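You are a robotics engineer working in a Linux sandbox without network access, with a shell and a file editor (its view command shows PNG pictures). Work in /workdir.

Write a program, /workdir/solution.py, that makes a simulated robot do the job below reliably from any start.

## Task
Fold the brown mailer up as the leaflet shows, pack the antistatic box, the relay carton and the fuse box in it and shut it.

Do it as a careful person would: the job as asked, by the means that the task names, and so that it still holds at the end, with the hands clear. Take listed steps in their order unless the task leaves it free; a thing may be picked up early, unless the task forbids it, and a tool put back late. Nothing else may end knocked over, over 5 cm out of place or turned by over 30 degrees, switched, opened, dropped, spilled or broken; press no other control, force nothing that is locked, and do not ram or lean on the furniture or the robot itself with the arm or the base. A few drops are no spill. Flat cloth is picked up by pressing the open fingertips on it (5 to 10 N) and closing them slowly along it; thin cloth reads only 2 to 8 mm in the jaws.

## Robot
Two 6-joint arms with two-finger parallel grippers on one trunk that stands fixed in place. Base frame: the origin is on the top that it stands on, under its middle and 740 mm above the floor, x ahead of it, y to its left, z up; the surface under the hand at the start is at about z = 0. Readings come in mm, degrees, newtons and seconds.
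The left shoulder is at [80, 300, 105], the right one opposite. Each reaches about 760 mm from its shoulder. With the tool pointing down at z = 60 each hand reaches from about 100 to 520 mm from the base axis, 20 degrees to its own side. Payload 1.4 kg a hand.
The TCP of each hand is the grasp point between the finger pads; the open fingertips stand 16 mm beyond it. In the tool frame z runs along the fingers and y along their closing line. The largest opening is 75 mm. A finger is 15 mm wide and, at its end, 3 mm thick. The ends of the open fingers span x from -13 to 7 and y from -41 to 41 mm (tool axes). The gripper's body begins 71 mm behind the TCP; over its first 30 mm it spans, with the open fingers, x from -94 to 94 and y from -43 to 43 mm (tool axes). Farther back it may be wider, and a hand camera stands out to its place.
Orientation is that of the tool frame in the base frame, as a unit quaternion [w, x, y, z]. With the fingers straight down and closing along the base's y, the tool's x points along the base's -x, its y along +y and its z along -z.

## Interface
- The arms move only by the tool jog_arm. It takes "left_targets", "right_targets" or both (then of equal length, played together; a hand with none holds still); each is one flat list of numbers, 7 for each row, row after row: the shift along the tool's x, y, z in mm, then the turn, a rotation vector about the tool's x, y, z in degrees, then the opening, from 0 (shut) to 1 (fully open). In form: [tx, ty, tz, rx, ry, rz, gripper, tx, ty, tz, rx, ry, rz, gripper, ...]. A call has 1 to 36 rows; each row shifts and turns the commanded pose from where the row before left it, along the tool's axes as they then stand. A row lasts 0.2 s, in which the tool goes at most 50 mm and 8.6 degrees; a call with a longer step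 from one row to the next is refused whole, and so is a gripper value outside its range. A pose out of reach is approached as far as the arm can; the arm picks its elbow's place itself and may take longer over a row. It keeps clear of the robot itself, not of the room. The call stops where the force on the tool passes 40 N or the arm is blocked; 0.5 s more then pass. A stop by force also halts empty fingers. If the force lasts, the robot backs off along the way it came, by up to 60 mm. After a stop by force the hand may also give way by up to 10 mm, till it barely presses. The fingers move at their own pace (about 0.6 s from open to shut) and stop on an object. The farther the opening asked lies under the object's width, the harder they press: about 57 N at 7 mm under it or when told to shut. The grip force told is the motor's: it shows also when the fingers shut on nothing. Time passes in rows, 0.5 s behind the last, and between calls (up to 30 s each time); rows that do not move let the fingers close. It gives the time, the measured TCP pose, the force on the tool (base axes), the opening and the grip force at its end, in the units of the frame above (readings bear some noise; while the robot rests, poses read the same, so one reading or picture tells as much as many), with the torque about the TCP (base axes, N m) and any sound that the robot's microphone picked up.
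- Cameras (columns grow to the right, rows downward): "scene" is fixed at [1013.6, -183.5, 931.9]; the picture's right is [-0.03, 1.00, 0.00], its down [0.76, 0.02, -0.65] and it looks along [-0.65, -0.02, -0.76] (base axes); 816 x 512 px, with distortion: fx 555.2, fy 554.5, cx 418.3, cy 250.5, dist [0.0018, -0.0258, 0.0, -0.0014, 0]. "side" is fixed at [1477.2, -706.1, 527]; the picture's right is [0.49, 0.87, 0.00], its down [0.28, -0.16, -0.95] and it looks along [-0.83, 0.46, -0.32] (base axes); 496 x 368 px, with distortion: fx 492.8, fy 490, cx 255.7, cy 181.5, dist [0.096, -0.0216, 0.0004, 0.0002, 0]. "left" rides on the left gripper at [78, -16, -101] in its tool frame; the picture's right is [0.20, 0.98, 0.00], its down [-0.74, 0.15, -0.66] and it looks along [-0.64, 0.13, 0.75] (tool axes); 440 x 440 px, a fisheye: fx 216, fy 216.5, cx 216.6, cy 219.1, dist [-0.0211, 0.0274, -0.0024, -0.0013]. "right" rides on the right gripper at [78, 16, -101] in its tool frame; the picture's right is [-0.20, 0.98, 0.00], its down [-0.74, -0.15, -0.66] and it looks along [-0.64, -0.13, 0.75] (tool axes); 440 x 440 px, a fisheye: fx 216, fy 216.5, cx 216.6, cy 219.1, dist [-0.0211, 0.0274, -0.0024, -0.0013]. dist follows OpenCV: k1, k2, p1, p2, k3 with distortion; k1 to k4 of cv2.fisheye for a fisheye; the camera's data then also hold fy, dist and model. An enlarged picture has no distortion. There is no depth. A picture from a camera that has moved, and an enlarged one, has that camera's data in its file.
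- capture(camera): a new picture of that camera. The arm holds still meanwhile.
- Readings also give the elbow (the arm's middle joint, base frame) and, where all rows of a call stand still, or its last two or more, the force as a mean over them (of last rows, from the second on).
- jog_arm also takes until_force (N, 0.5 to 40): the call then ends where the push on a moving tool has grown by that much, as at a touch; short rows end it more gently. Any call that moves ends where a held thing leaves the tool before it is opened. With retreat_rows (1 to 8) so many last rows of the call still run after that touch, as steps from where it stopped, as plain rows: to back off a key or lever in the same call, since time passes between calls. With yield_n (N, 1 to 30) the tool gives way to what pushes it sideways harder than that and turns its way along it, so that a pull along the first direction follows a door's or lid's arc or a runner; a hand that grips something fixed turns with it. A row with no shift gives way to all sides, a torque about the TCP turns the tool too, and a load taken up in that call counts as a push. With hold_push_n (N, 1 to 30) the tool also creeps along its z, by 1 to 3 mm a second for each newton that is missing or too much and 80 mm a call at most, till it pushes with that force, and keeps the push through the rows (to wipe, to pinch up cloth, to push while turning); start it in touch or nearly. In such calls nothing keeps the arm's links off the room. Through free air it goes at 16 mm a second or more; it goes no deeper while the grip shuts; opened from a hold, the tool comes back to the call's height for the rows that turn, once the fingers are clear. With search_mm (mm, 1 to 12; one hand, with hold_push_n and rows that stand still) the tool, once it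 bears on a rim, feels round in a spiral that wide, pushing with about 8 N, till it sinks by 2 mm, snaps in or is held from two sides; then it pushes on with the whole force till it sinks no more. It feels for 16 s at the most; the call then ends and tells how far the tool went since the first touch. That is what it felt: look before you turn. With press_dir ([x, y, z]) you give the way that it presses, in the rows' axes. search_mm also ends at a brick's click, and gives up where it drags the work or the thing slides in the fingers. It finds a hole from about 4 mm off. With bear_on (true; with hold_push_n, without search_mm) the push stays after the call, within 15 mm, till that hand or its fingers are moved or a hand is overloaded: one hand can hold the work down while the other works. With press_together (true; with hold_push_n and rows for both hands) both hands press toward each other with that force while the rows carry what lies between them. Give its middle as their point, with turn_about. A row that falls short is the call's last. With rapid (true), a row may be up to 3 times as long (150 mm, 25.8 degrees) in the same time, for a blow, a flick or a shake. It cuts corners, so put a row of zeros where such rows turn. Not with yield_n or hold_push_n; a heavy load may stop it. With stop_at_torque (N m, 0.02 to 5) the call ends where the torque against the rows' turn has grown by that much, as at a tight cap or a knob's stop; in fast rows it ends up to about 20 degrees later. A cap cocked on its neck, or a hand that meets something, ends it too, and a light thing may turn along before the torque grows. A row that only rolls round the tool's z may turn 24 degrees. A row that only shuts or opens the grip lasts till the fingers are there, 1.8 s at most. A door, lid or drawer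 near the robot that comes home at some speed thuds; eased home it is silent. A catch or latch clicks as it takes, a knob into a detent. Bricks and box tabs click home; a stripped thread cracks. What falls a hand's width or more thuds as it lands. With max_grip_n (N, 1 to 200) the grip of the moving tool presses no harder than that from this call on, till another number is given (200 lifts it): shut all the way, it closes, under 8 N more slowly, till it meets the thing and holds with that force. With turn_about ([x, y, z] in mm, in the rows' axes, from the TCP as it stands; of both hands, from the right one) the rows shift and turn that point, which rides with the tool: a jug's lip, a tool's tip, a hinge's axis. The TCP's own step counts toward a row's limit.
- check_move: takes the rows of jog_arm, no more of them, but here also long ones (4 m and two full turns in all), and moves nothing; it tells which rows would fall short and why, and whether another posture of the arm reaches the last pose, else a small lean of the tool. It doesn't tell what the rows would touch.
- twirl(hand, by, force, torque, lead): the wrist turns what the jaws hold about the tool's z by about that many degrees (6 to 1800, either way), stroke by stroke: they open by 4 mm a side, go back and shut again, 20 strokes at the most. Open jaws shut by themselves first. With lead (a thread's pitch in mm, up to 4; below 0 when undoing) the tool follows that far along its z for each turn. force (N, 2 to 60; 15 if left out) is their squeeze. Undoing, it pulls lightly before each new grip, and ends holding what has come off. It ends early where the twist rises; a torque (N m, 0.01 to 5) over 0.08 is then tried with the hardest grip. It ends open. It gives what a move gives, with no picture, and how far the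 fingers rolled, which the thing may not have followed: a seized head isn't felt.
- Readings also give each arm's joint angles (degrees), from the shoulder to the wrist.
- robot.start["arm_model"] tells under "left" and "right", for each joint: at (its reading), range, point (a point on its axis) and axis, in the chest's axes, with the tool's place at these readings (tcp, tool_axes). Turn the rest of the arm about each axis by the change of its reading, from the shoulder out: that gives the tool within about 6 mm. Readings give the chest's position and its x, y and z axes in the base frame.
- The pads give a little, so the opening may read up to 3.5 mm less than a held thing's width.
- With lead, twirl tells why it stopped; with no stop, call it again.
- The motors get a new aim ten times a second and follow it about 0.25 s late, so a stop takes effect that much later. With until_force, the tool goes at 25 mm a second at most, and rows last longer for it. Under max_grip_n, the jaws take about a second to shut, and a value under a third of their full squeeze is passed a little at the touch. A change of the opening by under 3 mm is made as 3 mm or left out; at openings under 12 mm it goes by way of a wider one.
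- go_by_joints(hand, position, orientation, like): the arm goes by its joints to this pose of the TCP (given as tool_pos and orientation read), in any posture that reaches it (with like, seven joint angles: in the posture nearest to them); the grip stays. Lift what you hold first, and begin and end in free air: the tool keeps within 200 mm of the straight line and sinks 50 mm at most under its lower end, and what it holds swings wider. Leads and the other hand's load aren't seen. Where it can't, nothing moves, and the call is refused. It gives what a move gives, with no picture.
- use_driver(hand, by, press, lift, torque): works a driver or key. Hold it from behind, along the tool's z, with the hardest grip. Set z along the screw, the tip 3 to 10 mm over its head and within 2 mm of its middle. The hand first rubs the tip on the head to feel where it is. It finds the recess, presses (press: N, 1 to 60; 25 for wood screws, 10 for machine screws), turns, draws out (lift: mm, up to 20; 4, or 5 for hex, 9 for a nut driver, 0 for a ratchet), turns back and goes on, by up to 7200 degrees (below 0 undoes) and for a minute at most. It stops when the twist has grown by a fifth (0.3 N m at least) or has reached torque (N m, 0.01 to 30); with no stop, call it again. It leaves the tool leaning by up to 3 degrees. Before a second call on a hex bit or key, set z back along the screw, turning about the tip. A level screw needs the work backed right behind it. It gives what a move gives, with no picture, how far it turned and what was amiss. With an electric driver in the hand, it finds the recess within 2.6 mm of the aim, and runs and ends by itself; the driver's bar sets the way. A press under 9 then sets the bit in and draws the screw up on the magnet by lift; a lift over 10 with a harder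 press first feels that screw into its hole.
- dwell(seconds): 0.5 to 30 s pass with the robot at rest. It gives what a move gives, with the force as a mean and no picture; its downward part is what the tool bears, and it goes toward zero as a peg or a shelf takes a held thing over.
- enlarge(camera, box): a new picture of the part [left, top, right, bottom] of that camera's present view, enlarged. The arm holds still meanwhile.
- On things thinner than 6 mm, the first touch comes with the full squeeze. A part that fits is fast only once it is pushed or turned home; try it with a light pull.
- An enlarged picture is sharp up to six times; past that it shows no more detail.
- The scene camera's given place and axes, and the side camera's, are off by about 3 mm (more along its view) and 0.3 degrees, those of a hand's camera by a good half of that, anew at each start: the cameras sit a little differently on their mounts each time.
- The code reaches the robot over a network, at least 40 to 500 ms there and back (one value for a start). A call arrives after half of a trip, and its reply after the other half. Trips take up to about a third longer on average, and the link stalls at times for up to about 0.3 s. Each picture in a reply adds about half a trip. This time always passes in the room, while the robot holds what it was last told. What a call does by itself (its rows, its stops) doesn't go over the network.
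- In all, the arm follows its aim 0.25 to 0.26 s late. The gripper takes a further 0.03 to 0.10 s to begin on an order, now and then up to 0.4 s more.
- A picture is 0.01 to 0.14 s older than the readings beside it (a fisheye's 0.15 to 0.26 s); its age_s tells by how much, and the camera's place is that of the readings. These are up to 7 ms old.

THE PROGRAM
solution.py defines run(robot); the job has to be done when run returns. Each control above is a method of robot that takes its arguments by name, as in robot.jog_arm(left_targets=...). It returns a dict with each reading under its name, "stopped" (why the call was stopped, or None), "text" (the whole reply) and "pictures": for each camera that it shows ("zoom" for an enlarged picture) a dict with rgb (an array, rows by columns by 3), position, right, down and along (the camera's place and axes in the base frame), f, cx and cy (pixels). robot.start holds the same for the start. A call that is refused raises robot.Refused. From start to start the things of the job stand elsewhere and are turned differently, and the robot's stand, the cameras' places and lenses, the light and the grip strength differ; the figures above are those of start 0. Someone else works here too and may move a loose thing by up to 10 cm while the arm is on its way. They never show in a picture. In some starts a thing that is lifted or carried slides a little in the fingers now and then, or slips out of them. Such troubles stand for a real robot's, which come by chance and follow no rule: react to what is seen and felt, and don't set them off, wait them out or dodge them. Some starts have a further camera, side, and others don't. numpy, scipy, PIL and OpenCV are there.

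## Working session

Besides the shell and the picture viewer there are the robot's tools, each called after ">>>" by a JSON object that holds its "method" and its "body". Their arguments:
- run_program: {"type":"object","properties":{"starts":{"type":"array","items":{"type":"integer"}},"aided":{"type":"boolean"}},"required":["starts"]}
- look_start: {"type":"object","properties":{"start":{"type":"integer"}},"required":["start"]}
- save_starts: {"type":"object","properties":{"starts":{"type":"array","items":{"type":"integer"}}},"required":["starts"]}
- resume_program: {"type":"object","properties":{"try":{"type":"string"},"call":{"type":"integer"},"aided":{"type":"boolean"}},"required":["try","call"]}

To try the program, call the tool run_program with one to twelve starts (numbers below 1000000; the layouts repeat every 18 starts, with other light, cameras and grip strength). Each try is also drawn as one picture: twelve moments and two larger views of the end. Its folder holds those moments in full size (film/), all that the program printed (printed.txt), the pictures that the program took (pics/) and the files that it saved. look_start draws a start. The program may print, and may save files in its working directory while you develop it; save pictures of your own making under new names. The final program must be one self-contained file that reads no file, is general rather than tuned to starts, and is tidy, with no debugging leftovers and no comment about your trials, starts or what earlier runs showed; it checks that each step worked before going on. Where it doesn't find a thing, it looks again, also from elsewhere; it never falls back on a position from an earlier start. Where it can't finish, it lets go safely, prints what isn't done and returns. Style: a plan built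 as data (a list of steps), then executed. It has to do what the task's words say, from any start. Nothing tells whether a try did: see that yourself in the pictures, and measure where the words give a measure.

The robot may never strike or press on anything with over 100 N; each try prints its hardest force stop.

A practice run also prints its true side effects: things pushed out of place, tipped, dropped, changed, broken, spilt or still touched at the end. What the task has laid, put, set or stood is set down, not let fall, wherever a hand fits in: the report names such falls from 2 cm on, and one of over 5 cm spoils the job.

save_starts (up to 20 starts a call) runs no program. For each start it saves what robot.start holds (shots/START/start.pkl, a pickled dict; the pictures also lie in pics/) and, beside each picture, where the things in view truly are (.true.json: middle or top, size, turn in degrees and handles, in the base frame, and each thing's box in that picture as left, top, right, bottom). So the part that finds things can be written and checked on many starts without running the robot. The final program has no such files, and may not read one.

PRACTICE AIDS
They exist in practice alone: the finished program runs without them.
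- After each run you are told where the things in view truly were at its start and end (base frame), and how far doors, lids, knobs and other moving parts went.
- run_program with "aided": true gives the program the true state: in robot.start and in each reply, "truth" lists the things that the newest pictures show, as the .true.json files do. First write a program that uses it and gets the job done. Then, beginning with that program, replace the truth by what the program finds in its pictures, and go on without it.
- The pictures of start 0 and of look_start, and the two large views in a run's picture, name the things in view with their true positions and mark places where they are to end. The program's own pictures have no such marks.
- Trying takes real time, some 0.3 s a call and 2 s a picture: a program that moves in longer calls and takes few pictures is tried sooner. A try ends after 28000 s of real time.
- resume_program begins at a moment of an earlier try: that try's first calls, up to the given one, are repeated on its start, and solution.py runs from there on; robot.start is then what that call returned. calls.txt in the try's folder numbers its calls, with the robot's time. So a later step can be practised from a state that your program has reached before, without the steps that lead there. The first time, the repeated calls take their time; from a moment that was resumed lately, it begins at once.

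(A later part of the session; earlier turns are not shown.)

```bash
cd /workdir; cat dev/sh.sh; for s in 42 46; do echo == $s; awk '/^#22/,/^#23/' runs/067_start$s/out.txt | cut -c1-170 | head -12;  awk '/^#25/,/^END/' runs/067_start$s/out.txt | cut -c1-190 | head -28; done
```

```text
#!/bin/bash
# sh.sh RUN FROMSTEP TOSTEP PATTERN START... : compact log lines
r=$1; a=$2; b=$3; p=$4; shift 4
for s in "$@"; do echo "== $s"; sed -n "/^#$a /,/^#$b /p" runs/${r}_start$s/out.txt | grep -E "$p" | sed -E 's/ (t|I)[+-]=[0-9]+//g; s/(fold [0-9]+)\.[0-9]+/\1/; s/ c[0-9]+ / /; s/^ +\. //' | cut -c1-${W:-150} | head -${N:-40}; done
== 42
#22 crease the tuck flap c601 t=1066
   . rim c605 l(96,-38,69) e(3,-0,-4) o35.5 g0 F95.6,-56.0,69.1/95.5,-20.5,69.5 N16/1 t+=88 I+=92 I-=99 t-=80 L=-22 (1.1,3.0,-1.1)
   . pinch c609 r(67,127,221) e(-1,-3,1) o2.2 g52 N16/1 t+=91 I+=90 I-=99 t-=80 L=-21 (1.1,3.0,-0.1)
   . tuck 30 c610 r(67,88,230) e(-1,-7,3) o2.2 g52 N17/5 t+=92 I+=88 I-=99 t-=80 L=-11 T=21 (1.1,2.0,-0.1)
   . tuck 60 c611 r(67,70,222) e(-1,-10,4) o2.2 g52 N16/1 t+=93 I+=88 I-=99 B=90 t-=80 L=-8 T=48 (1.1,3.0,-1.1)
   . tuck 90 c612 r(68,63,208) e(-0,-8,5) o2.2 g52 N16/1 t+=93 I+=88 I-=99 B=90 t-=80 L=-7 T=78 (2.1,3.9,-1.1)
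   . tuck 115 c613 r(68,62,195) e(0,-7,7) o2.2 g52 N17/4 t+=93 I+=87 I-=99 B=90 t-=80 L=-7 T=105 (2.1,3.9,-1.1)
 look35 0.84 t=1110 M=(367,25,91) moved(0.1,0.7,0.1) err(-1.0,-2.3,0.1) L=-20[-16] T=53[53]
#23 crease a lid wing c623 t=1110
#25 tuck the lid in c679 t=1226
   . rim c684 l(96,-44,68) e(3,2,-5) o18.0 g0 N17/2 t+=95 I+=86 I-=90 t-=89 (1.2,1.9,-0.2)
   . lid c691 r(1,11,191) e(-1,-5,5) o72.0 g1 F1.5,-15.0,215.7/0.9,37.9,166.8 N17/3 t+=95 I+=86 I-=90 t-=89 L=17 (1.2,1.9,-0.2)
   . fold 51.86122456686002 c692 r(0,21,194) e(-2,-3,4) o61.9 g0 F0.2,-0.8,216.6/0.1,42.5,172.4 N17/1 t+=95 I+=86 I-=90 t-=89 L=14 (1.2,1.9,-0.2)
   . fold 72 c693 r(4,21,184) e(2,0,-0) o55.9 g0 F3.8,-1.9,199.6/3.9,44.5,168.5 N18/2 t+=95 I+=86 I-=90 t-=89 L=21 T=57 (1.2,1.9,-0.2)
   . fold 87 c694 r(3,20,179) e(1,-1,-1) o51.1 g0 F3.2,-3.5,190.2/2.9,42.7,168.2 N16/2 t+=95 I+=86 I-=90 t-=89 L=27 T=57 (1.2,1.9,-0.2)
   . fold 102 c695 r(2,17,178) e(-0,-5,2) o43.2 g1 F1.9,-3.5,184.4/1.9,37.8,171.7 N15/2 t+=95 I+=86 I-=90 t-=89 L=31 (1.2,1.9,-0.2)
   . fold 117 c696 r(6,34,158) e(4,11,-13) o34.1 g0 F6.2,17.2,159.3/6.4,51.3,157.5 N17/4 t+=95 I+=86 I-=90 t-=89 L=29 (1.2,1.9,-0.2)
   . fold 120 c697 r(6,30,157) e(4,6,-14) o30.0 g0 F6.0,15.3,157.8/6.0,45.3,156.9 N18/3 t+=95 I+=86 I-=90 t-=89 L=30 (1.2,1.9,-0.2)
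   . lid 26 c698 r(4,14,161) e(1,5,-2) o26.9 g0 F3.7,0.2,159.8/3.6,26.9,162.6 N17/4 t+=95 I+=86 I-=90 t-=89 L=36 (0.1,-0.1,0.8)
   . lid 35 c699 r(1,-4,156) e(-1,1,3) o26.9 g0 F1.0,-17.2,152.8/1.0,8.9,159.3 N17/3 t+=95 I+=85 I-=90 t-=89 W+=97 L=44 (0.1,-0.1,0.8)
   . lid 43 c700 r(2,-13,153) e(-1,3,12) o26.6 g0 F1.6,-25.8,148.6/1.8,-1.0,158.3 N16/6 t+=95 I+=85 I-=90 t-=89 W+=98 L=46 (-1.0,-5.1,2.8)
   . lid 52 c702 r(-3,-37,129) e(-5,-11,1) o26.9 g0 F-2.7,-49.3,122.7/-2.4,-25.3,134.8 N1/3 t+=94 I+=86 I-=90 t-=89 L=63 (1.9,-13.1,6.8)
   . lid 61 c703 r(-3,-44,119) e(-5,-10,6) o26.9 g0 F-3.5,-55.2,110.8/-3.0,-33.4,126.6 N1/3 t+=94 I+=86 I-=90 t-=89 L=70 (1.9,-13.1,6.8)
   . lid 70 c704 r(-0,-45,105) e(-3,-5,10) o26.9 g0 F-0.8,-54.0,95.7/-0.0,-35.5,115.2 N4/2 t+=94 I+=86 I-=90 t-=89 L=77 (1.9,-13.1,6.8)
   . open 38 c705 r(1,-45,96) e(-1,1,-1) o37.9 g0 F1.0,-60.6,85.1/1.1,-29.1,106.3 N1/4 t+=94 I+=86 I-=90 t-=89 L=84 (0.9,-13.1,6.8)
   . open 52 c706 r(2,-57,97) e(0,-4,-2) o51.8 g0 F2.6,-81.9,89.0/2.2,-32.7,105.0 N1/3 t+=94 I+=86 I-=90 t-=89 L=82 (0.9,-13.1,6.8)
   . open 70 c707 r(3,-65,105) e(1,-3,-3) o69.8 g0 F2.8,-99.5,104.9/2.4,-29.7,104.2 N1/1 t+=94 I+=86 I-=90 t-=89 L=68 (0.9,-13.1,6.8)
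   . down 90 c708 r(4,-61,93) e(2,1,-2) o69.8 g0 F3.8,-95.4,92.6/4.0,-25.6,92.7 N1/2 t+=94 I+=86 I-=90 t-=89 L=75 (0.9,-13.1,6.8)
   . down 80 c709 r(3,-61,83) e(1,1,-1) o69.8 g0 F2.9,-96.3,83.5/2.8,-26.5,83.4 N1/3 t+=94 I+=86 I-=90 t-=89 L=82 (0.9,-13.1,6.8)
   . down 71 c710 r(1,-62,79) e(-0,-0,3) o69.8 g0 F1.4,-97.1,78.7/1.3,-27.3,78.3 N1/5 t+=94 I+=86 I-=90 t-=89 L=86 (0.9,-13.1,6.8)
 look38 0.86 t=1292 M=(381,24,97) moved(-1.0,-14.3,6.6) err(-1.0,-1.2,0.8) L=54[54] T=46[45]
   . slide [105 -25  71] [-105  -25   71] [ 20.  -25.8   0. ] [15.3  4.4  0. ] z [np.float64(50.0), np.float64(66.0)] c721 N3/8 t+=94 I+=86 I-=90 t-=89 (14.6,33.6,-9.8)
   . slide [105 -25  71] [-105  -25   71] [  6.8 -13.3   0. ] [14.4  6.2  0. ] z [np.float64(51.0), np.float64(65.0)] c722 N4/7 t+=94 I+=86 I-=90 t-=89 (15.3,31.5,-10.8)
   . slide [105 -25  71] [-105  -25   71] [  0.1 -12.9   0. ] [13.5  7.   0. ] z [np.float64(51.0), np.float64(65.0)] c723 N6/9 t+=94 I+=86 I-=90 t-=89 (14.8,27.5,-11.8)
 look39 0.87 t=1316 M=(362,34,88) moved(-1.1,3.1,-1.9) err(-0.4,-2.0,-0.2)
   . rim c733 l(94,-38,70) e(1,0,-3) o36.0 g0 F93.9,-55.7,70.0/93.9,-19.7,70.0 N19/1 t+=95 I+=86 I-=90 t-=89 (-6.7,4.9,0.2)
   . pinch c735 r(66,-71,136) e(-2,1,-1) o2.2 g52 N19/1 t+=95 I+=86 I-=90 t-=89 (-6.7,4.9,0.2)
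== 46
#22 crease the tuck flap c563 t=1004
   . rim c565 l(96,-35,66) e(3,3,-7) o35.9 g0 F95.6,-53.2,66.1/95.6,-17.3,66.5 N17/2 t+=91 t-=80 I+=89 I-=99 (1.2,2.2,0.1)
   . pinch c568 r(67,130,220) e(-1,-3,1) o2.3 g58 N17/2 t+=93 t-=80 I+=87 I-=99 (1.2,1.2,0.1)
   . tuck 30 c569 r(67,89,230) e(-1,-6,3) o2.1 g58 N17/5 t+=94 L=-13 t-=80 I+=86 I-=99 T=24 (0.2,1.2,0.1)
   . tuck 60 c570 r(68,73,221) e(0,-6,3) o2.1 g58 N17/1 t+=94 L=-12 t-=80 I+=86 I-=99 T=52 (0.2,1.2,0.1)
   . tuck 90 c571 r(70,65,205) e(2,-5,2) o2.1 g58 N17/2 t+=94 L=-12 t-=80 I+=86 I-=99 T=85 (0.2,2.2,0.1)
   . tuck 115 c572 r(69,66,191) e(1,-3,3) o2.1 g58 N18/1 t+=94 L=-13 t-=80 I+=86 I-=99 T=111 (0.2,2.2,0.1)
 look32 0.86 t=1043 M=(373,37,91) moved(0.3,-0.1,0.8) err(-0.9,-1.3,0.7) L=-20[-16] T=58[57]
#23 crease a lid wing c582 t=1043
#25 tuck the lid in c632 t=1151
   . rim c637 l(96,-45,67) e(3,1,-6) o18.1 g0 N19/2 t+=95 t-=93 I+=85 I-=87 (0.8,2.1,-0.0)
   . lid c643 r(1,10,190) e(-1,-6,5) o69.9 g0 F1.7,-16.7,212.4/0.8,36.4,167.0 N19/4 t+=95 L=17 t-=93 I+=85 I-=87 (0.8,2.1,-0.0)
   . fold 56.82766145004807 c644 r(1,18,192) e(-1,-5,4) o60.0 g0 F1.0,-3.8,212.9/0.5,39.9,171.9 N18/1 t+=95 L=15 t-=93 I+=85 I-=87 (0.8,2.1,-0.0)
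   . fold 72 c645 r(2,19,186) e(0,-2,2) o56.2 g1 F2.4,-4.2,202.2/2.3,42.0,170.2 N17/3 t+=95 L=16 t-=93 I+=85 I-=87 T=70 (0.8,2.1,-0.0)
   . fold 87 c646 r(2,16,183) e(-0,-4,3) o51.3 g1 F2.3,-6.6,194.1/1.8,39.5,171.6 N18/2 t+=95 L=18 t-=93 I+=85 I-=87 T=81 (0.8,2.1,-0.0)
   . fold 102 c647 r(2,15,181) e(-1,-7,5) o43.5 g1 F1.9,-5.6,187.4/1.5,35.8,174.1 N18/4 t+=95 L=18 t-=93 I+=85 I-=87 T=93 (0.8,2.1,-0.0)
   . fold 117 c648 r(1,15,179) e(-2,-8,8) o32.7 g1 F1.0,-0.8,182.0/0.3,31.5,176.9 N19/5 t+=95 L=19 t-=92 I+=85 I-=87 T=106 (0.8,2.1,-0.0)
   . fold 120 c649 r(1,23,177) e(-1,-1,6) o30.2 g1 F1.2,7.6,178.7/1.2,37.7,176.0 N17/4 t+=95 L=17 t-=92 I+=85 I-=87 T=122 (0.8,2.1,-0.0)
   . lid 26 c650 r(1,5,168) e(-1,-3,5) o27.4 g1 F1.1,-8.3,167.0/1.1,19.1,168.7 N19/4 t+=95 L=26 t-=92 I+=85 I-=87 T=122 (0.8,2.1,-0.0)
   . lid 35 c651 r(2,-8,156) e(-1,-3,3) o27.6 g2 F1.5,-21.8,153.0/1.6,5.1,159.0 N18/5 t+=95 L=35 t-=92 I+=85 I-=87 T=123 (0.8,2.1,-0.0)
   . lid 43 c652 r(2,-19,145) e(-1,-3,3) o27.6 g2 F1.6,-31.7,140.1/1.7,-5.9,149.8 N18/5 t+=95 L=43 t-=92 I+=85 I-=87 T=123 (0.8,2.1,-0.0)
   . lid 52 c654 r(3,-14,121) e(1,12,-7) o27.9 g5 F3.5,-25.4,113.2/3.4,-2.4,129.1 N1/2 t+=94 L=58 t-=92 I+=85 I-=87 T=121 (-0.4,26.2,-1.0)
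   . lid 61 c655 r(5,-21,109) e(2,13,-3) o27.7 g3 F4.8,-31.1,99.7/4.3,-11.2,119.0 N2/3 t+=94 L=64 t-=92 I+=85 I-=87 T=120 (-0.4,26.2,-1.0)
  NOTE c656 stopped in row 1 (right hand): the held thing left the tool; the commanded pose is now the measured one
   . lid 70 c657 r(5,-29,98) e(2,10,2) o27.9 g4 F4.6,-37.9,86.7/4.4,-20.5,108.5 N2/4 t+=94 L=70 t-=92 I+=85 I-=87 T=115 (-0.4,24.2,-1.0)
   . open 38 c658 r(2,-34,98) e(-0,11,2) o38.2 g1 F2.3,-49.3,86.4/2.0,-19.1,109.7 N1/3 t+=94 L=70 t-=92 I+=85 I-=87 T=103 (0.6,25.1,-0.0)
   . open 52 c659 r(2,-43,96) e(-0,10,-2) o52.2 g1 F2.2,-67.2,86.8/2.2,-18.7,106.1 N1/3 t+=94 L=72 t-=92 I+=85 I-=87 T=102 (0.6,24.1,-0.0)
   . open 70 c660 r(0,-58,106) e(-2,4,-2) o70.1 g0 F-0.1,-93.3,105.4/0.6,-23.2,106.3 N2/2 t+=94 L=73 t-=92 I+=85 I-=87 T=102 (-0.5,22.2,-0.0)
   . down 90 c661 r(3,-61,90) e(2,1,-4) o70.1 g0 F3.2,-96.3,90.1/3.5,-26.2,90.3 N1/2 t+=94 L=81 t-=92 I+=85 I-=87 T=97 (-0.5,22.2,-0.0)
   . down 80 c662 r(3,-62,80) e(1,0,-4) o70.1 g0 F2.8,-96.7,80.4/3.0,-26.6,80.4 N1/2 t+=94 L=86 t-=92 I+=85 I-=87 T=93 (-0.5,22.2,-0.0)
   . down 71 c663 r(1,-63,74) e(-1,-1,-1) o70.1 g0 F1.3,-98.0,74.2/1.1,-27.9,73.9 N1/2 t+=94 L=90 t-=92 I+=85 I-=87 T=90 (-0.5,22.2,-0.0)
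 look35 0.86 t=1217 M=(353,35,92) moved(-0.7,19.7,0.3) err(-0.2,-2.5,0.4) L=86[91] T=79[89]
#26 press the lid home c671 t=1217
 look36 0.85 t=1232 M=(353,36,92) moved(0.2,0.1,0.0) err(0.1,-2.3,0.4) L=86[91] T=79[89]
END c682 t=1232
```

```bash
cd /workdir; grep -n "corner(" dev/ops.py dev/steps.py dev/src_062/fold.py dev/src_065/fold.py | head -30
```

```text
dev/src_062/fold.py:242:    def corner(lid, tuck, out=0, wider=0, down=0.0, onward=0.0):
dev/src_062/fold.py:250:    above = corner(first, spring, 15, 20)
dev/src_062/fold.py:253:        hand.go(corner(lid, spring, -2, 10, onward=1.2 * (lid > first)), speed=50)
dev/src_062/fold.py:256:        hand.follow(corner(17, tuck, 0, wider, down, 0.6), 0.7)
dev/src_062/fold.py:259:        hand.follow(corner(lid, 120, 0, -9, min(3, (70 - lid) / 10), 0.6), 0.4)
dev/src_065/fold.py:275:    def corner(lid, tuck, out=0, wider=0, down=0.0, onward=0.0):
dev/src_065/fold.py:283:    above = corner(first, spring, 15, 20)
dev/src_065/fold.py:286:        hand.go(corner(lid, spring, -2, 10, onward=1.2 * (lid > first)), speed=50)
dev/src_065/fold.py:289:        hand.follow(corner(17, tuck, 0, wider, down, 0.6), 0.7)
dev/src_065/fold.py:292:        hand.follow(corner(lid, 120, 0, -9, min(3, (70 - lid) / 10), 0.6), 0.4)
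```

```bash
cd /workdir; for s in 43 44 48 47 50 51 53; do echo == $s; awk '/^#25/,/^END/' runs/067_start$s/out.txt | grep -E 'fold|lid 43|lid 52|lid 70|open 70|look' | sed -E 's/ (t|I)[+-]=[0-9]+//g; s/(fold [0-9]+)\.[0-9]+/\1/; s/ c[0-9]+ / /; s/^ +\. //' | cut -c1-140 | head -11; done
```

```text
== 43
fold 57 r(5,22,197) e(2,-1,8) o60.0 g0 F5.2,0.1,217.6/4.2,44.1,176.9 N18/1 L=9 (1.0,1.5,-0.2)
fold 72 r(5,20,184) e(2,-1,-1) o56.0 g1 F4.7,-3.3,199.1/4.7,43.3,168.1 N17/2 L=19 T=60 (1.0,1.5,-0.2)
fold 87 r(2,20,181) e(0,-1,1) o51.0 g0 F2.6,-2.9,192.0/2.1,43.1,170.1 N17/3 L=24 T=60 (1.0,1.5,-0.2)
fold 102 r(5,29,162) e(3,8,-14) o43.0 g0 F5.0,8.4,167.0/5.9,50.2,156.7 N18/2 L=29 (1.0,1.5,-0.2)
fold 117 r(5,28,163) e(3,5,-8) o34.0 g0 F5.4,11.5,164.7/5.6,45.4,162.0 N16/3 L=28 (1.0,1.5,-0.2)
fold 120 r(6,28,163) e(3,4,-8) o30.0 g0 F5.7,12.7,164.2/5.5,42.7,162.7 N17/2 L=27 (1.0,1.5,-0.2)
lid 43 r(3,-15,152) e(0,1,10) o26.5 g0 F2.4,-27.2,147.0/2.7,-2.6,156.8 N17/5 L=47 W+=95 (-1.7,-4.6,2.8)
lid 52 r(-1,-39,133) e(-4,-12,5) o26.8 g0 F-1.6,-50.7,127.2/-1.3,-26.7,139.2 N1/3 L=61 (0.9,-15.5,2.8)
lid 70 r(-0,-47,105) e(-2,-7,10) o26.8 g0 F-0.6,-56.2,95.9/0.2,-37.5,115.1 N2/3 W-=89 L=79 (0.9,-15.5,2.8)
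open 70 r(3,-67,105) e(1,-5,-2) o69.8 g0 F2.8,-102.0,105.7/2.3,-32.2,104.5 N2/2 W-=89 L=71 T=53 (0.1,-19.5,3.8)
 look38 0.84 t=1202 M=(376,36,89) moved(-4.9,-17.6,1.1) err(0.1,0.2,0.3) L=56[56] T=49[47]
== 44
fold 54 l(0,23,194) e(-2,-1,4) o61.0 g0 F0.6,0.7,214.8/-0.0,44.4,172.2 N1/18 L=12 (-1.0,1.9,0.1)
fold 72 l(5,21,183) e(2,0,-1) o56.1 g0 F4.4,-1.9,198.7/4.6,44.9,167.8 N2/18 L=19 T=59 (-1.0,1.9,0.1)
fold 87 l(3,17,182) e(1,-3,1) o51.2 g1 F3.5,-5.5,192.7/3.0,40.5,170.3 N2/17 L=22 T=63 (-1.0,1.9,0.1)
fold 102 l(2,16,181) e(-0,-5,5) o43.3 g1 F2.2,-4.2,187.2/1.8,37.1,174.1 N3/17 L=27 T=64 (-1.0,1.9,0.1)
fold 117 l(5,36,159) e(3,12,-13) o34.2 g0 F5.0,18.8,159.3/5.5,53.0,157.8 N2/19 L=28 (-1.0,1.9,0.1)
fold 120 l(5,34,159) e(3,10,-13) o29.1 g0 F5.2,19.6,158.9/5.5,48.7,158.2 N3/18 L=28 (-1.0,1.9,0.1)
lid 43 l(3,-13,151) e(1,3,9) o28.8 g0 F2.8,-26.7,145.8/2.9,0.1,156.4 N5/17 L=47 (3.6,-11.2,-6.9)
lid 52 l(-3,-38,134) e(-5,-11,6) o29.1 g0 F-3.2,-50.6,127.1/-2.7,-24.5,140.1 N3/1 L=61 (1.3,-21.2,-10.9)
lid 70 l(-0,-48,108) e(-3,-8,13) o29.1 g0 F-0.8,-58.0,98.0/0.1,-37.7,118.8 N2/3 L=78 (1.3,-20.2,-10.9)
open 70 l(3,-67,104) e(2,-5,-4) o70.0 g0 F3.4,-101.6,104.0/3.3,-31.6,103.5 N2/2 L=74 (2.1,-27.2,-10.9)
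 look36 0.86 t=1108 M=(393,-23,83) moved(7.3,-25.8,-7.4) err(1.2,-0.4,0.5) L=53[53] T=49[49]
== 48
fold 52 r(2,20,195) e(-0,-4,5) o61.9 g0 F2.4,-1.9,216.5/1.7,41.9,172.7 N16/1 L=15 (-0.7,0.1,0.4)
fold 72 r(5,20,185) e(2,-1,0) o56.2 g1 F4.5,-3.3,200.7/4.5,43.1,169.0 N16/2 L=22 T=59 (-0.7,0.1,0.4)
fold 87 r(4,19,181) e(2,-2,1) o51.1 g0 F4.2,-4.1,192.6/4.0,42.0,170.4 N17/3 L=27 T=59 (-0.7,0.1,0.4)
fold 102 r(2,16,179) e(-1,-6,4) o43.4 g1 F1.8,-4.8,185.7/1.3,36.6,172.9 N16/4 L=32 (-0.7,0.1,0.4)
fold 117 r(8,38,153) e(6,14,-19) o34.3 g0 F7.7,20.7,153.4/8.1,55.0,152.3 N17/4 L=30 (-0.7,0.1,0.4)
fold 120 r(7,35,153) e(5,11,-18) o29.0 g0 F7.4,20.1,153.0/7.4,49.1,152.8 N16/3 L=30 (-0.7,0.1,0.4)
lid 43 r(3,-12,157) e(0,4,15) o28.8 g0 F2.3,-25.0,151.4/2.8,1.7,162.2 N16/10 L=45 (-2.8,-9.8,5.4)
lid 52 r(-1,-40,129) e(-4,-14,1) o29.0 g0 F-1.4,-53.0,122.2/-1.3,-26.9,134.9 N2/3 L=64 (-1.9,-18.9,8.4)
lid 70 r(-1,-46,103) e(-3,-7,7) o29.3 g0 F-1.0,-56.4,92.0/-0.3,-36.1,113.2 N1/3 L=80 (-1.9,-17.9,8.4)
open 70 r(0,-68,106) e(-2,-6,-1) o70.1 g0 F0.5,-102.8,106.9/-0.2,-32.7,105.8 N1/2 L=70 (-1.9,-19.9,8.4)
 look38 0.83 t=1311 M=(380,36,97) moved(-4.4,-18.7,6.8) err(0.5,0.0,-0.6) L=54[54] T=47[48]
== 47
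fold 55 l(3,21,194) e(0,-2,4) o61.0 g0 F2.9,-1.3,214.9/2.4,42.5,172.5 N1/18 L=12 (-0.3,1.7,0.1)
fold 72 l(3,19,186) e(0,-2,1) o56.2 g1 F2.8,-3.8,201.6/2.3,42.6,169.9 N2/18 L=14 T=71 (-0.3,1.7,0.1)
fold 87 l(2,17,182) e(-0,-4,2) o51.4 g0 F2.3,-5.9,193.4/1.9,40.5,171.2 N2/17 L=16 T=82 (-0.3,1.7,0.1)
fold 102 l(2,17,181) e(-0,-5,5) o44.0 g1 F2.2,-4.4,187.4/1.8,37.7,174.3 N4/17 L=16 T=93 (-0.3,1.7,0.1)
fold 117 l(1,19,176) e(-1,-5,4) o34.4 g1 F1.3,1.5,178.7/1.2,35.6,173.7 N4/17 L=17 T=113 (-0.3,1.7,0.1)
fold 120 l(1,19,176) e(-1,-5,5) o29.6 g1 F1.1,4.5,178.0/0.8,34.0,174.9 N6/17 L=17 T=116 (-0.3,1.7,0.1)
lid 43 l(1,-20,146) e(-1,-4,5) o27.0 g2 F0.9,-32.2,141.7/1.1,-6.9,151.1 N5/17 L=42 T=122 (-0.3,1.7,0.1)
lid 52 l(5,-14,118) e(2,13,-10) o27.4 g5 F4.7,-24.9,110.3/4.3,-2.4,125.8 N3/2 L=59 T=118 (2.7,29.7,1.1)
lid 70 l(1,-31,101) e(-1,8,5) o27.0 g4 F1.3,-39.9,90.4/1.5,-23.0,111.5 N2/2 L=69 T=113 (-0.3,24.7,0.1)
open 70 l(-0,-59,109) e(-2,3,1) o70.3 g0 F-0.6,-94.5,108.2/-0.3,-24.2,108.9 N2/1 L=72 T=102 (-0.3,26.7,0.1)
 look36 0.83 t=1221 M=(342,-42,90) moved(-0.6,23.6,0.2) err(-0.3,-3.1,0.1) L=86[91] T=79[89]
== 50
fold 51 r(1,20,194) e(-2,-3,4) o62.2 g0 F0.7,-1.1,216.6/0.4,41.8,171.6 N18/1 L=13 T=56 (1.0,0.9,0.4)
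fold 72 r(3,16,187) e(0,-5,2) o56.1 g1 F2.7,-6.7,202.5/2.3,39.5,170.6 N19/2 L=18 T=68 (1.0,0.9,0.4)
fold 87 r(2,15,183) e(-0,-6,3) o51.3 g1 F2.3,-8.3,194.6/1.7,37.7,171.8 N18/3 L=19 T=79 (1.0,0.9,0.4)
fold 102 r(2,14,182) e(-1,-8,6) o42.5 g1 F1.9,-6.2,188.6/1.3,34.2,175.3 N18/5 L=19 T=92 (1.0,0.9,0.4)
fold 117 r(1,15,180) e(-1,-9,8) o33.7 g1 F1.4,-2.0,182.2/0.9,31.3,177.0 N18/5 L=19 T=106 (1.0,0.9,0.4)
fold 120 r(1,19,179) e(-1,-5,8) o28.6 g3 F1.3,4.5,180.4/0.9,32.9,177.5 N18/5 L=18 T=115 (1.0,0.9,0.4)
 look37 0.79 t=1219 M=(370,43,91) moved(2.1,-7.1,1.7) err(-0.9,-1.0,0.2) L=4[4] T=62[63]
 look38 0.80 t=1235 M=(370,43,91) moved(0.4,0.3,0.0) err(-0.5,-0.8,0.3) L=3[4] T=63[63]
fold 63 r(-1,18,191) e(-3,-4,4) o59.2 g0 F-0.9,-4.5,209.6/-1.5,41.2,172.1 N17/2 L=14 (0.5,0.8,0.7)
fold 72 r(2,20,185) e(0,-1,0) o56.1 g1 F2.3,-3.2,200.4/2.2,43.1,168.8 N17/2 L=14 T=78 (0.5,0.8,0.7)
fold 87 r(2,18,181) e(-0,-3,1) o51.3 g1 F2.1,-4.9,191.8/1.6,41.2,169.5 N17/2 L=15 T=90 (0.5,0.8,0.7)
== 51
fold 54 r(3,23,195) e(0,-1,5) o61.2 g0 F2.9,0.9,216.5/2.2,44.3,173.4 N18/1 L=13 (-1.8,2.0,0.3)
fold 72 r(3,19,186) e(0,-2,1) o56.2 g1 F2.7,-4.2,201.5/2.5,42.3,169.9 N18/2 L=15 T=72 (-1.8,2.0,0.3)
fold 87 r(2,17,183) e(-0,-4,3) o51.4 g1 F2.4,-6.2,193.9/2.1,39.9,171.3 N17/3 L=17 T=81 (-1.8,2.0,0.3)
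fold 102 r(2,16,181) e(-0,-6,5) o43.4 g0 F2.1,-4.8,187.3/1.6,36.5,174.1 N19/4 L=18 T=93 (-1.8,2.0,0.3)
fold 117 r(1,16,179) e(-1,-7,7) o35.3 g1 F1.4,-1.3,181.7/0.8,33.6,176.4 N18/4 L=19 T=105 (-1.8,2.0,0.3)
fold 120 r(0,18,178) e(-2,-6,7) o29.5 g2 F0.5,3.7,179.6/0.3,33.0,176.4 N18/5 L=18 T=112 (-1.8,2.0,0.3)
lid 43 r(1,-20,145) e(-2,-4,4) o26.9 g2 F0.4,-32.8,140.7/0.6,-7.6,150.0 N18/5 L=44 T=119 (-1.8,3.0,0.3)
lid 52 r(7,-8,114) e(5,19,-13) o27.1 g4 F7.8,-18.5,106.2/7.0,3.3,122.3 N2/3 L=62 T=115 (-6.0,39.0,-1.7)
lid 70 r(2,-29,104) e(-0,11,8) o26.6 g1 F2.1,-36.9,93.0/2.3,-20.7,114.1 N1/4 L=69 T=103 (-1.9,32.0,-0.7)
open 70 r(1,-60,106) e(-1,2,-1) o69.8 g0 F1.2,-94.6,105.5/1.3,-24.9,106.7 N2/2 L=74 T=101 (-1.9,30.0,0.3)
 look36 0.85 t=1160 M=(342,38,89) moved(-1.8,27.8,-0.7) err(0.1,-2.2,-1.0) L=86[91] T=88[89]
== 53
fold 54 r(1,21,194) e(-1,-3,5) o60.9 g0 F1.6,-1.1,215.7/1.0,42.3,173.0 N17/2 L=12 W-=92 T=58 (-0.4,1.8,-0.4)
fold 72 r(2,19,187) e(0,-2,3) o56.0 g1 F2.5,-3.9,202.9/2.2,42.2,171.2 N18/2 L=14 W-=92 T=72 (-0.4,1.8,-0.4)
fold 87 r(2,17,183) e(-0,-4,3) o51.4 g1 F2.0,-6.0,194.2/1.5,40.2,171.7 N18/3 L=16 W-=92 T=84 (-0.4,1.8,-0.4)
fold 102 r(2,16,181) e(-0,-5,6) o44.1 g1 F1.9,-4.7,188.0/1.7,37.3,174.8 N17/5 L=16 W-=92 T=95 (-0.4,1.8,-0.4)
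fold 117 r(1,19,176) e(-1,-4,4) o34.3 g1 F1.5,2.2,178.7/1.1,36.2,174.0 N17/5 L=16 W-=92 T=116 (-0.4,1.8,-0.4)
fold 120 r(1,20,176) e(-1,-4,5) o29.7 g1 F1.4,5.0,177.7/1.1,34.5,174.7 N18/5 L=16 W-=92 T=120 (-0.4,1.8,-0.4)
lid 43 r(1,-19,144) e(-1,-3,3) o26.9 g2 F1.4,-31.5,139.4/1.4,-6.4,149.2 N17/4 L=42 W-=92 T=126 (-0.4,1.8,-0.4)
lid 52 r(5,-14,120) e(3,12,-7) o27.6 g4 F5.6,-25.8,112.6/5.3,-3.1,128.3 N2/4 L=57 W-=92 T=124 (-3.6,23.8,-2.4)
lid 70 r(4,-28,99) e(1,11,4) o27.3 g3 F3.8,-36.6,88.5/3.5,-19.9,110.1 N1/4 L=69 W-=92 T=122 (-0.6,21.8,-1.4)
open 70 r(-1,-57,108) e(-3,5,1) o69.6 g0 F-1.6,-91.9,107.5/-0.6,-22.3,108.6 N2/2 L=71 W-=92 T=102 (0.4,22.8,-1.4)
 look35 0.88 t=1053 M=(347,39,88) moved(-0.4,20.8,-1.1) err(-0.7,-2.0,0.3) L=86[91] T=107[89]
```

```bash
cd /workdir; cat src/track.py; awk '/^#7 /,/^END/' runs/067_start52/out.txt | cut -c1-200 | tail -32
```

```text
from sight import *


# ---------------------------------------------------------------- following the mailer as it is folded

CREASES = [name for name in PANELS if name != "base"]
SWING = {"front": (0, 130), "back": (0, 130), "lid": (-60, 100), "tuck": (-30, 110), "outer": (0, 110), "inner": (-12, 100),
         "front ear": (-80, 140), "back ear": (-80, 140), "wing": (-30, 130)}
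DOUBLED = {"top": 84, "inner": 95, "front ear": 90, "back ear": 90}      # the creases in a side wall that is folded double
SCANNED = [crease for crease in CREASES if crease.rstrip("+-") in SWING]


def build_edges():
    """Points along every panel's edges (panel, place, way out), and every panel as a set of half planes."""
    owners, points, normals, planes = [], [], [], np.zeros((len(PANELS), 12, 3))
    for i, (*_, outline) in enumerate(PANELS.values()):
        outline = outline[::int(np.sign(cv2.contourArea(outline.astype(np.float32), True)))]
        p, n = along(outline, 8)
        owners, points, normals = owners + [i] * len(p), points + list(p), normals + list(n)
        hull = cv2.convexHull(outline.astype(np.float32))[:, 0]
        for k, (a, b) in enumerate(zip(hull, np.roll(hull, -1, 0))):
            out = unit((b - a)[::-1] * (1, -1))
            planes[i, k] = *out, -out @ a
    return np.array(owners), lifted(np.array(points), 1.5), lifted(np.array(normals)), planes


def hangs_on(panel, crease):
    return panel == crease or (panel != "base" and hangs_on(PANELS[panel][0], crease))


OWNER, SPOT, OUT, HALF_PLANES = build_edges()
MOVES = {crease: np.array([hangs_on(panel, crease) for panel in PANELS])[OWNER] for crease in PANELS}


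def frames(angles):
    return np.array([frame(panel, angles) for panel in PANELS])


def first_hit(F, eye, points):
    """How far (mm) the first panel on the line of sight through each point lies behind it; below 0 before it."""
    rays, origins = (points - eye) @ F[:, :3, :3], np.einsum("pi,pij->pj", eye - F[:, :3, 3], F[:, :3, :3])
    share = (1.5 - origins[:, 2:]) / (rays[..., 2] + 1e-9)
    hits = origins[:, None, :2] + share[..., None] * rays[..., :2]
    inside = (HALF_PLANES[..., :2] @ hits.transpose(0, 2, 1) + HALF_PLANES[..., 2:]).max(1) <= 0
    share = np.where(inside & (share > 0), share, np.inf)
    first = share.argmin(0), np.arange(len(points))
    return (share[first] - 1) * (np.abs(rays[..., 2][first]) + 1e-9)


class Contour:
    """Those of the chosen edge points that stand out from what is behind them, for a view from T (mailer frame)."""

    def __init__(self, view, T, F, chosen):
        self.view, self.T = view, T
        index, eye = np.flatnonzero(chosen), self.T[:3, 3]
        R = F[OWNER[index], :3, :3]
        middle = np.einsum("nij,nj->ni", R, SPOT[index]) + F[OWNER[index], :3, 3]
        out, face = np.einsum("nij,nj->ni", R, OUT[index]), R[..., 2]
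        across = np.cross(np.cross(face, out), middle - eye)
        across *= (np.sign((across * out).sum(1)) / (np.linalg.norm(across, axis=1) + 1e-9))[:, None]
        points = middle + 1.5 * np.sign((across * face).sum(1, keepdims=True)) * face
        beside, upon = first_hit(F, eye, np.r_[points + 2 * across, middle - out]).reshape(2, -1)
        keep = (beside > 6) & (upon > -1) & view.holds(view.project(points, self.T), 6)
        self.index, self.points, self.across, self.open = index[keep], points[keep], across[keep], np.isinf(beside[keep])
        self.broad = (across * out).sum(1)[keep] > 0.15

    def profile(self, offsets):
        """What the picture shows at these distances (mm) outside each point."""
        pixels = self.view.project(self.points[:, None] + np.array(offsets)[:, None] * self.across[:, None], self.T)
        return (sample(image, pixels) for image in self.view.maps)

    def support(self):
        """For each point, how much the picture speaks for an edge there (up to 1) or against it (down to -1)."""
        if not len(self.points):
            return np.zeros(0)
        shade, card, table = self.profile((-6.0, -3.0, 3.0, 6.0))
        step = np.linalg.norm(np.diff(shade, axis=1), axis=-1) @ (-1, 1, -1)
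        return self.broad * (card[:, 1] * np.where(self.open, 1 - 1.7 * card[:, 2], np.clip(14 * step - 0.4, -0.5, 0.8)) - table[:, 1])

    def match(self, reach):
        """For each point, how far outside it (mm) the picture's edge lies, and whether there is one."""
        if not len(self.points):
            return np.zeros(0), np.zeros(0, bool)
        steps = np.arange(-reach - 3, reach + 3.1, 0.5)
        shade, card, _ = self.profile(steps)
        strength = np.linalg.norm(gaussian_filter1d(shade, 2, axis=1, order=1), axis=-1)
        strength = strength[:, 6:-6] - 0.5 * (strength[:, :-12] + strength[:, 12:])
        peaks = (strength >= np.roll(strength, 1, 1)) & (strength >= np.roll(strength, -1, 1)) & (strength > 0.005)
        peaks &= (card[:, :-12] > 0.5) & ((card[:, 12:] < 0.5) == self.open[:, None])
        worth = peaks * np.minimum(strength, 0.02) * (1 - 0.7 * np.abs(steps[6:-6]) / reach)
        return steps[6 + worth.argmax(1)], worth.max(1) > 0


def is_rolled(angles, side):
    """Whether a side wall stands folded double; no other stays upright."""
    return angles["outer" + side] > 72


def is_hidden(angles, crease):
    return crease[:-1] in DOUBLED and is_rolled(angles, crease[-1])


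def bent(angles, changes):
    """The angles with some changed, and with what follows from that for the hidden creases."""
    angles = {**angles, **changes}
    return {c: DOUBLED[c[:-1]] if is_hidden(angles, c) else angle for c, angle in angles.items()}


class Fit:
    """The mailer's pose and creases, and small corrections of the cameras' places, fitted to a set of views."""

    def __init__(self, eyes, views, M, angles):
        self.eyes, self.views, self.M, self.angles = eyes, views, M, dict(angles)
        self.errors = {view.camera: np.zeros(6) for view in views}
        self.places = [view.T for view in views]

    def contours(self, angles, chosen):
        F = frames(angles)
        return [Contour(view, inv(self.M) @ T, F, chosen) for view, T in zip(self.views, self.places)]

    def support(self, angles, crease="base"):
        return np.concatenate([c.support() for c in self.contours(angles, MOVES[crease])])

    def find_pose(self, chosen, reach, step):
        """Try poses within `reach` mm for the one at which the chosen edges best part card from the rest."""
        shifts, turns = np.arange(-reach, reach + 1, step), np.arange(-reach, reach + 1, step) / 3
        grid = lifted(np.stack(np.meshgrid(shifts, shifts), -1).reshape(-1, 2))
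        scores = np.zeros((len(turns), len(grid))) - 0.02 * (np.linalg.norm(grid, axis=1) + 3 * np.abs(turns)[:, None])
        for c in self.contours(self.angles, chosen):
            points, across = c.points[c.open][::2], c.across[c.open][::2]
            for score, turn in zip(scores, turns if len(points) else ()):
                inside, outside = (c.view.project((points + s * 0.6 * step * across) @ rot([0, 0, turn]).T + grid[:, None], c.T) for s in (-1, 1))
                score += (sample(c.view.maps[1], inside) * (1 - sample(c.view.maps[1], outside)) * c.view.holds(outside)).sum(1)
        turn, shift = np.unravel_index(np.argmax(scores), scores.shape)
        self.M = self.M @ place(*grid[shift, :2], turns[turn])

    def scan(self, angles, crease):
        """The angles with this crease where the views best support the panels that hang on it."""
        if is_hidden(angles, crease):
            return bent(angles, {})
        low, high = SWING[crease.rstrip("+-")]
        top = lambda a: {"top" + crease[-1]: max(a - 18, 0)} if crease.startswith("inner") else {}      # it bends along with the inner wall
        tries = [bent(angles, {crease: a, **top(a)}) for a in np.arange(low, high + 1, 4.0)] + [angles]
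        return max(tries, key=lambda a: self.support(a, crease).sum() + 3 * (a is angles))

    def refine(self, loose, reaches):
        """Least squares on the edges' offsets; every unknown is a screw motion of the edge points."""
        start, moved = self.angles, np.zeros(3)
        spread = np.r_[30, 30, 10, [15 if c in loose else 2.5 for c in CREASES],
                       np.concatenate([(0.25, 0.25, 0.3, 0.8, 0.8, 0.8) if v.camera in HANDS else (0.08, 0.08, 0.08, 1, 1, 2) for v in self.views])]
        for reach in reaches:
            F, rows, offsets = frames(self.angles), [], []
            hinges = [(F[i + 1, :3, :3] @ (PANELS[c][2][1], -PANELS[c][2][0], 0), apply(F[i + 1], (*PANELS[c][1], 1.5))) for i, c in enumerate(CREASES)]
            for k, c in enumerate(self.contours(self.angles, MOVES["base"])):
                offset, found = c.match(reach)
                turning = lambda axis, p: np.radians((np.cross(axis, c.points - p) * c.across).sum(1))
                J = np.zeros((len(offset), len(spread)))
                J[:, :3 + len(CREASES)] = np.transpose([*c.across.T[:2], turning(UP, 0), *[turning(*hinge) * MOVES[crease][c.index] for hinge, crease in zip(hinges, CREASES)]])
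                if c.view.camera in HANDS:
                    _, P, A = self.eyes.rig.arm[c.view.camera].chain(c.view.posture[0] + self.eyes.errors[c.view.camera][6:])
                    camera = [turning(a, p) for a, p in zip(A @ self.M[:3, :3], apply(inv(self.M), P))]
                else:
                    camera = [turning(a, c.T[:3, 3]) for a in c.T[:3, :3].T] + [c.across @ a for a in c.T[:3, :3].T]
                J[:, 3 + len(CREASES) + 6 * k:][:, :6] = -np.transpose(camera)
                rows, offsets = rows + [J[found]], offsets + [offset[found]]
            J, offsets, x = np.vstack(rows), np.concatenate(offsets), np.zeros(len(spread))
            so_far = np.r_[moved, [self.angles[c] - start[c] for c in CREASES], np.concatenate(list(self.errors.values()))]
            for scale in (reach, reach / 3, max(reach / 6, 0.8)):
                weights = 0.3 / (1 + ((offsets - J @ x) / scale) ** 2)
                information = (J.T * weights) @ J + np.diag(spread ** -2.0)
                x = np.linalg.solve(information, (J.T * weights) @ offsets - so_far / spread ** 2)
            moved, self.M = moved + x[:3], self.M @ place(*x[:3])
            self.angles = bent(self.angles, {c: self.angles[c] + d for c, d in zip(CREASES, x[3:])})
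            for k, (view, d) in enumerate(zip(self.views, x[3 + len(CREASES):].reshape(-1, 6))):
                error = self.errors[view.camera] = self.errors[view.camera] + d
                self.places[k] = (self.eyes.true_place(view, self.eyes.errors[view.camera] + np.r_[np.zeros(6), error])
                                  if view.camera in HANDS else view.T @ nudge(np.roll(error, 3)))

    def solve(self, expected, doubtful, search):
        """Scan the `doubtful` creases, both as they were and as `expected`, then any other that doesn't fit."""
        if search:
            steady = MOVES["base"] & ~np.any([MOVES[c] for c in doubtful], axis=0)
            self.find_pose(steady, 96, 12)
            self.find_pose(steady, 12, 4)
        guesses, loose = [self.angles] + [bent(self.angles, expected)] * bool(expected), set(doubtful)
        for crease in filter(loose.__contains__, SCANNED):
            guesses = [self.scan(angles, crease) for angles in guesses]
        self.angles = max(guesses, key=lambda angles: self.support(angles).sum())
        self.refine(loose, (9, 6, 4))
        for crease in SCANNED:
            support = self.support(self.angles, crease)
            if support.sum() < 0.4 * np.abs(support).sum() - 1:
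                self.angles = self.scan(self.angles, crease)
                loose.add(crease)
        self.refine(loose, (5, 3, 3))
        support = self.support(self.angles)
        self.worth, self.share = support.sum(), support.sum() / (np.abs(support).sum() + 30)
        return self


def track(eyes, views, M, angles, expected):
    """The best fit to the views, from the mailer's last known state and the angles that the last step aimed at."""
    for view in views:
        tint = cv2.blur(view.tint, (3, 3)) - view.table
        share = tint @ CARD_TINT / (CARD_TINT @ CARD_TINT)
        card = (share > 0.55) & (share < 4) & (np.abs(tint @ unit(CARD_TINT[::-1] * (-1, 1))) < 0.04 + 0.025 * share)
        table = ~card & (np.linalg.norm(tint, axis=-1) < 0.055)
        view.maps = [m.astype(np.float32) for m in (np.dstack([view.log[..., 1], 1.5 * view.tint]), card, table)]
    best = Fit(eyes, views, M, angles).solve(expected, expected, True)
    flaps = [c for c in CREASES if c[-1] in "+-"]
    for doubtful, search in (({*flaps, *expected}, True), (CREASES, False)):
        if best.share < 0.72:
            best = max(best, Fit(eyes, views, M, angles).solve(expected, doubtful, search), key=lambda fit: fit.worth)
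    return best
#7 raise the front wall c215 t=389
   . front 16 c222 l(30,-121,23) e(2,4,4) o0.0 g39 N10/21 F=29 (1.4,1.2,0.3)
   . front 35 c223 l(31,-117,30) e(3,-3,-5) o0.0 g38 N8/22 F=36 (1.4,1.2,0.3)
   . front 44 c224 l(31,-112,36) e(3,-4,-6) o0.0 g38 N12/22 F=43 (1.4,1.2,0.3)
   . front 53 c225 l(31,-106,43) e(3,-6,-2) o0.0 g38 N12/22 F=52 (1.4,1.2,0.3)
   . front 64 c226 l(32,-98,49) e(4,-7,-1) o0.0 g39 N10/21 F=61 (1.4,1.2,0.3)
   . front 75 c227 l(31,-83,56) e(3,-2,2) o0.0 g38 N9/21 F=76 (1.4,1.2,0.3)
   . front 93 c228 l(31,-55,56) e(3,9,-1) o0.0 g39 N5/21 F=102 (1.4,2.2,0.3)
   . front 125 c229 l(32,-26,41) e(4,10,-6) o0.0 g38 N4/20 F=135 (1.4,2.2,0.3)
  NOTE c230 stopped in row 23 (left hand): the arm was blocked (hand on something outside); the commanded pose is now the measured one
raise the front wall: the arm stopped: stopped in row 23 (left hand): the arm was blocked (hand on something outside); the commanded pose is now the measured one
  NOTE c241 left hand out of reach, approached as far as the arm can: row 14 (row 14: joint 4 at its end (1 is at the shoulder); short by 12.0 mm and 6.0 degrees)
raise the front wall: the arm stopped: out of reach
   . front 18 c262 l(29,-85,29) e(1,34,11) o0.0 g35 N2/20 F=86 FE+=-30 FE-=-30 (4.0,73.2,17.3)
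   . front 74 c263 l(32,-56,53) e(4,25,-2) o0.0 g36 N4/19 F=86 FE+=-30 FE-=-30 (4.0,73.2,17.3)
   . front 124 c264 l(43,3,33) e(15,39,-15) o0.0 g35 N2/19 F=86 FE+=-30 FE-=-30 (4.0,73.2,17.3)
   . press c265 l(65,24,-0) e(37,42,-28) o0.0 g35 N15/21 F=94 FE+=-30 FE-=-30 (4.0,74.2,17.3)
 look13 0.83 t=495 M=(217,34,107) moved(2.0,74.2,17.8) err(-1.0,0.3,0.5) F=86[86] FE+=-30[-30] FE-=-30[-30]
#8 push the mailer out c273 t=495
push the mailer out: the hands can't slide the mailer from where it lies
 look14 0.83 t=515 M=(218,34,107) moved(-0.2,-0.9,-0.0) err(-1.2,-0.6,0.5)
push the mailer out: the hands can't slide the mailer from where it lies
 look15 0.83 t=530 M=(218,34,107) moved(-0.1,0.1,-0.0) err(-1.2,-0.6,0.5)
push the mailer out: the hands can't slide the mailer from where it lies
 look16 0.83 t=545 M=(218,34,107) moved(-0.1,-0.1,-0.0) err(-1.3,-0.7,0.4)
FAILED push the mailer out
```

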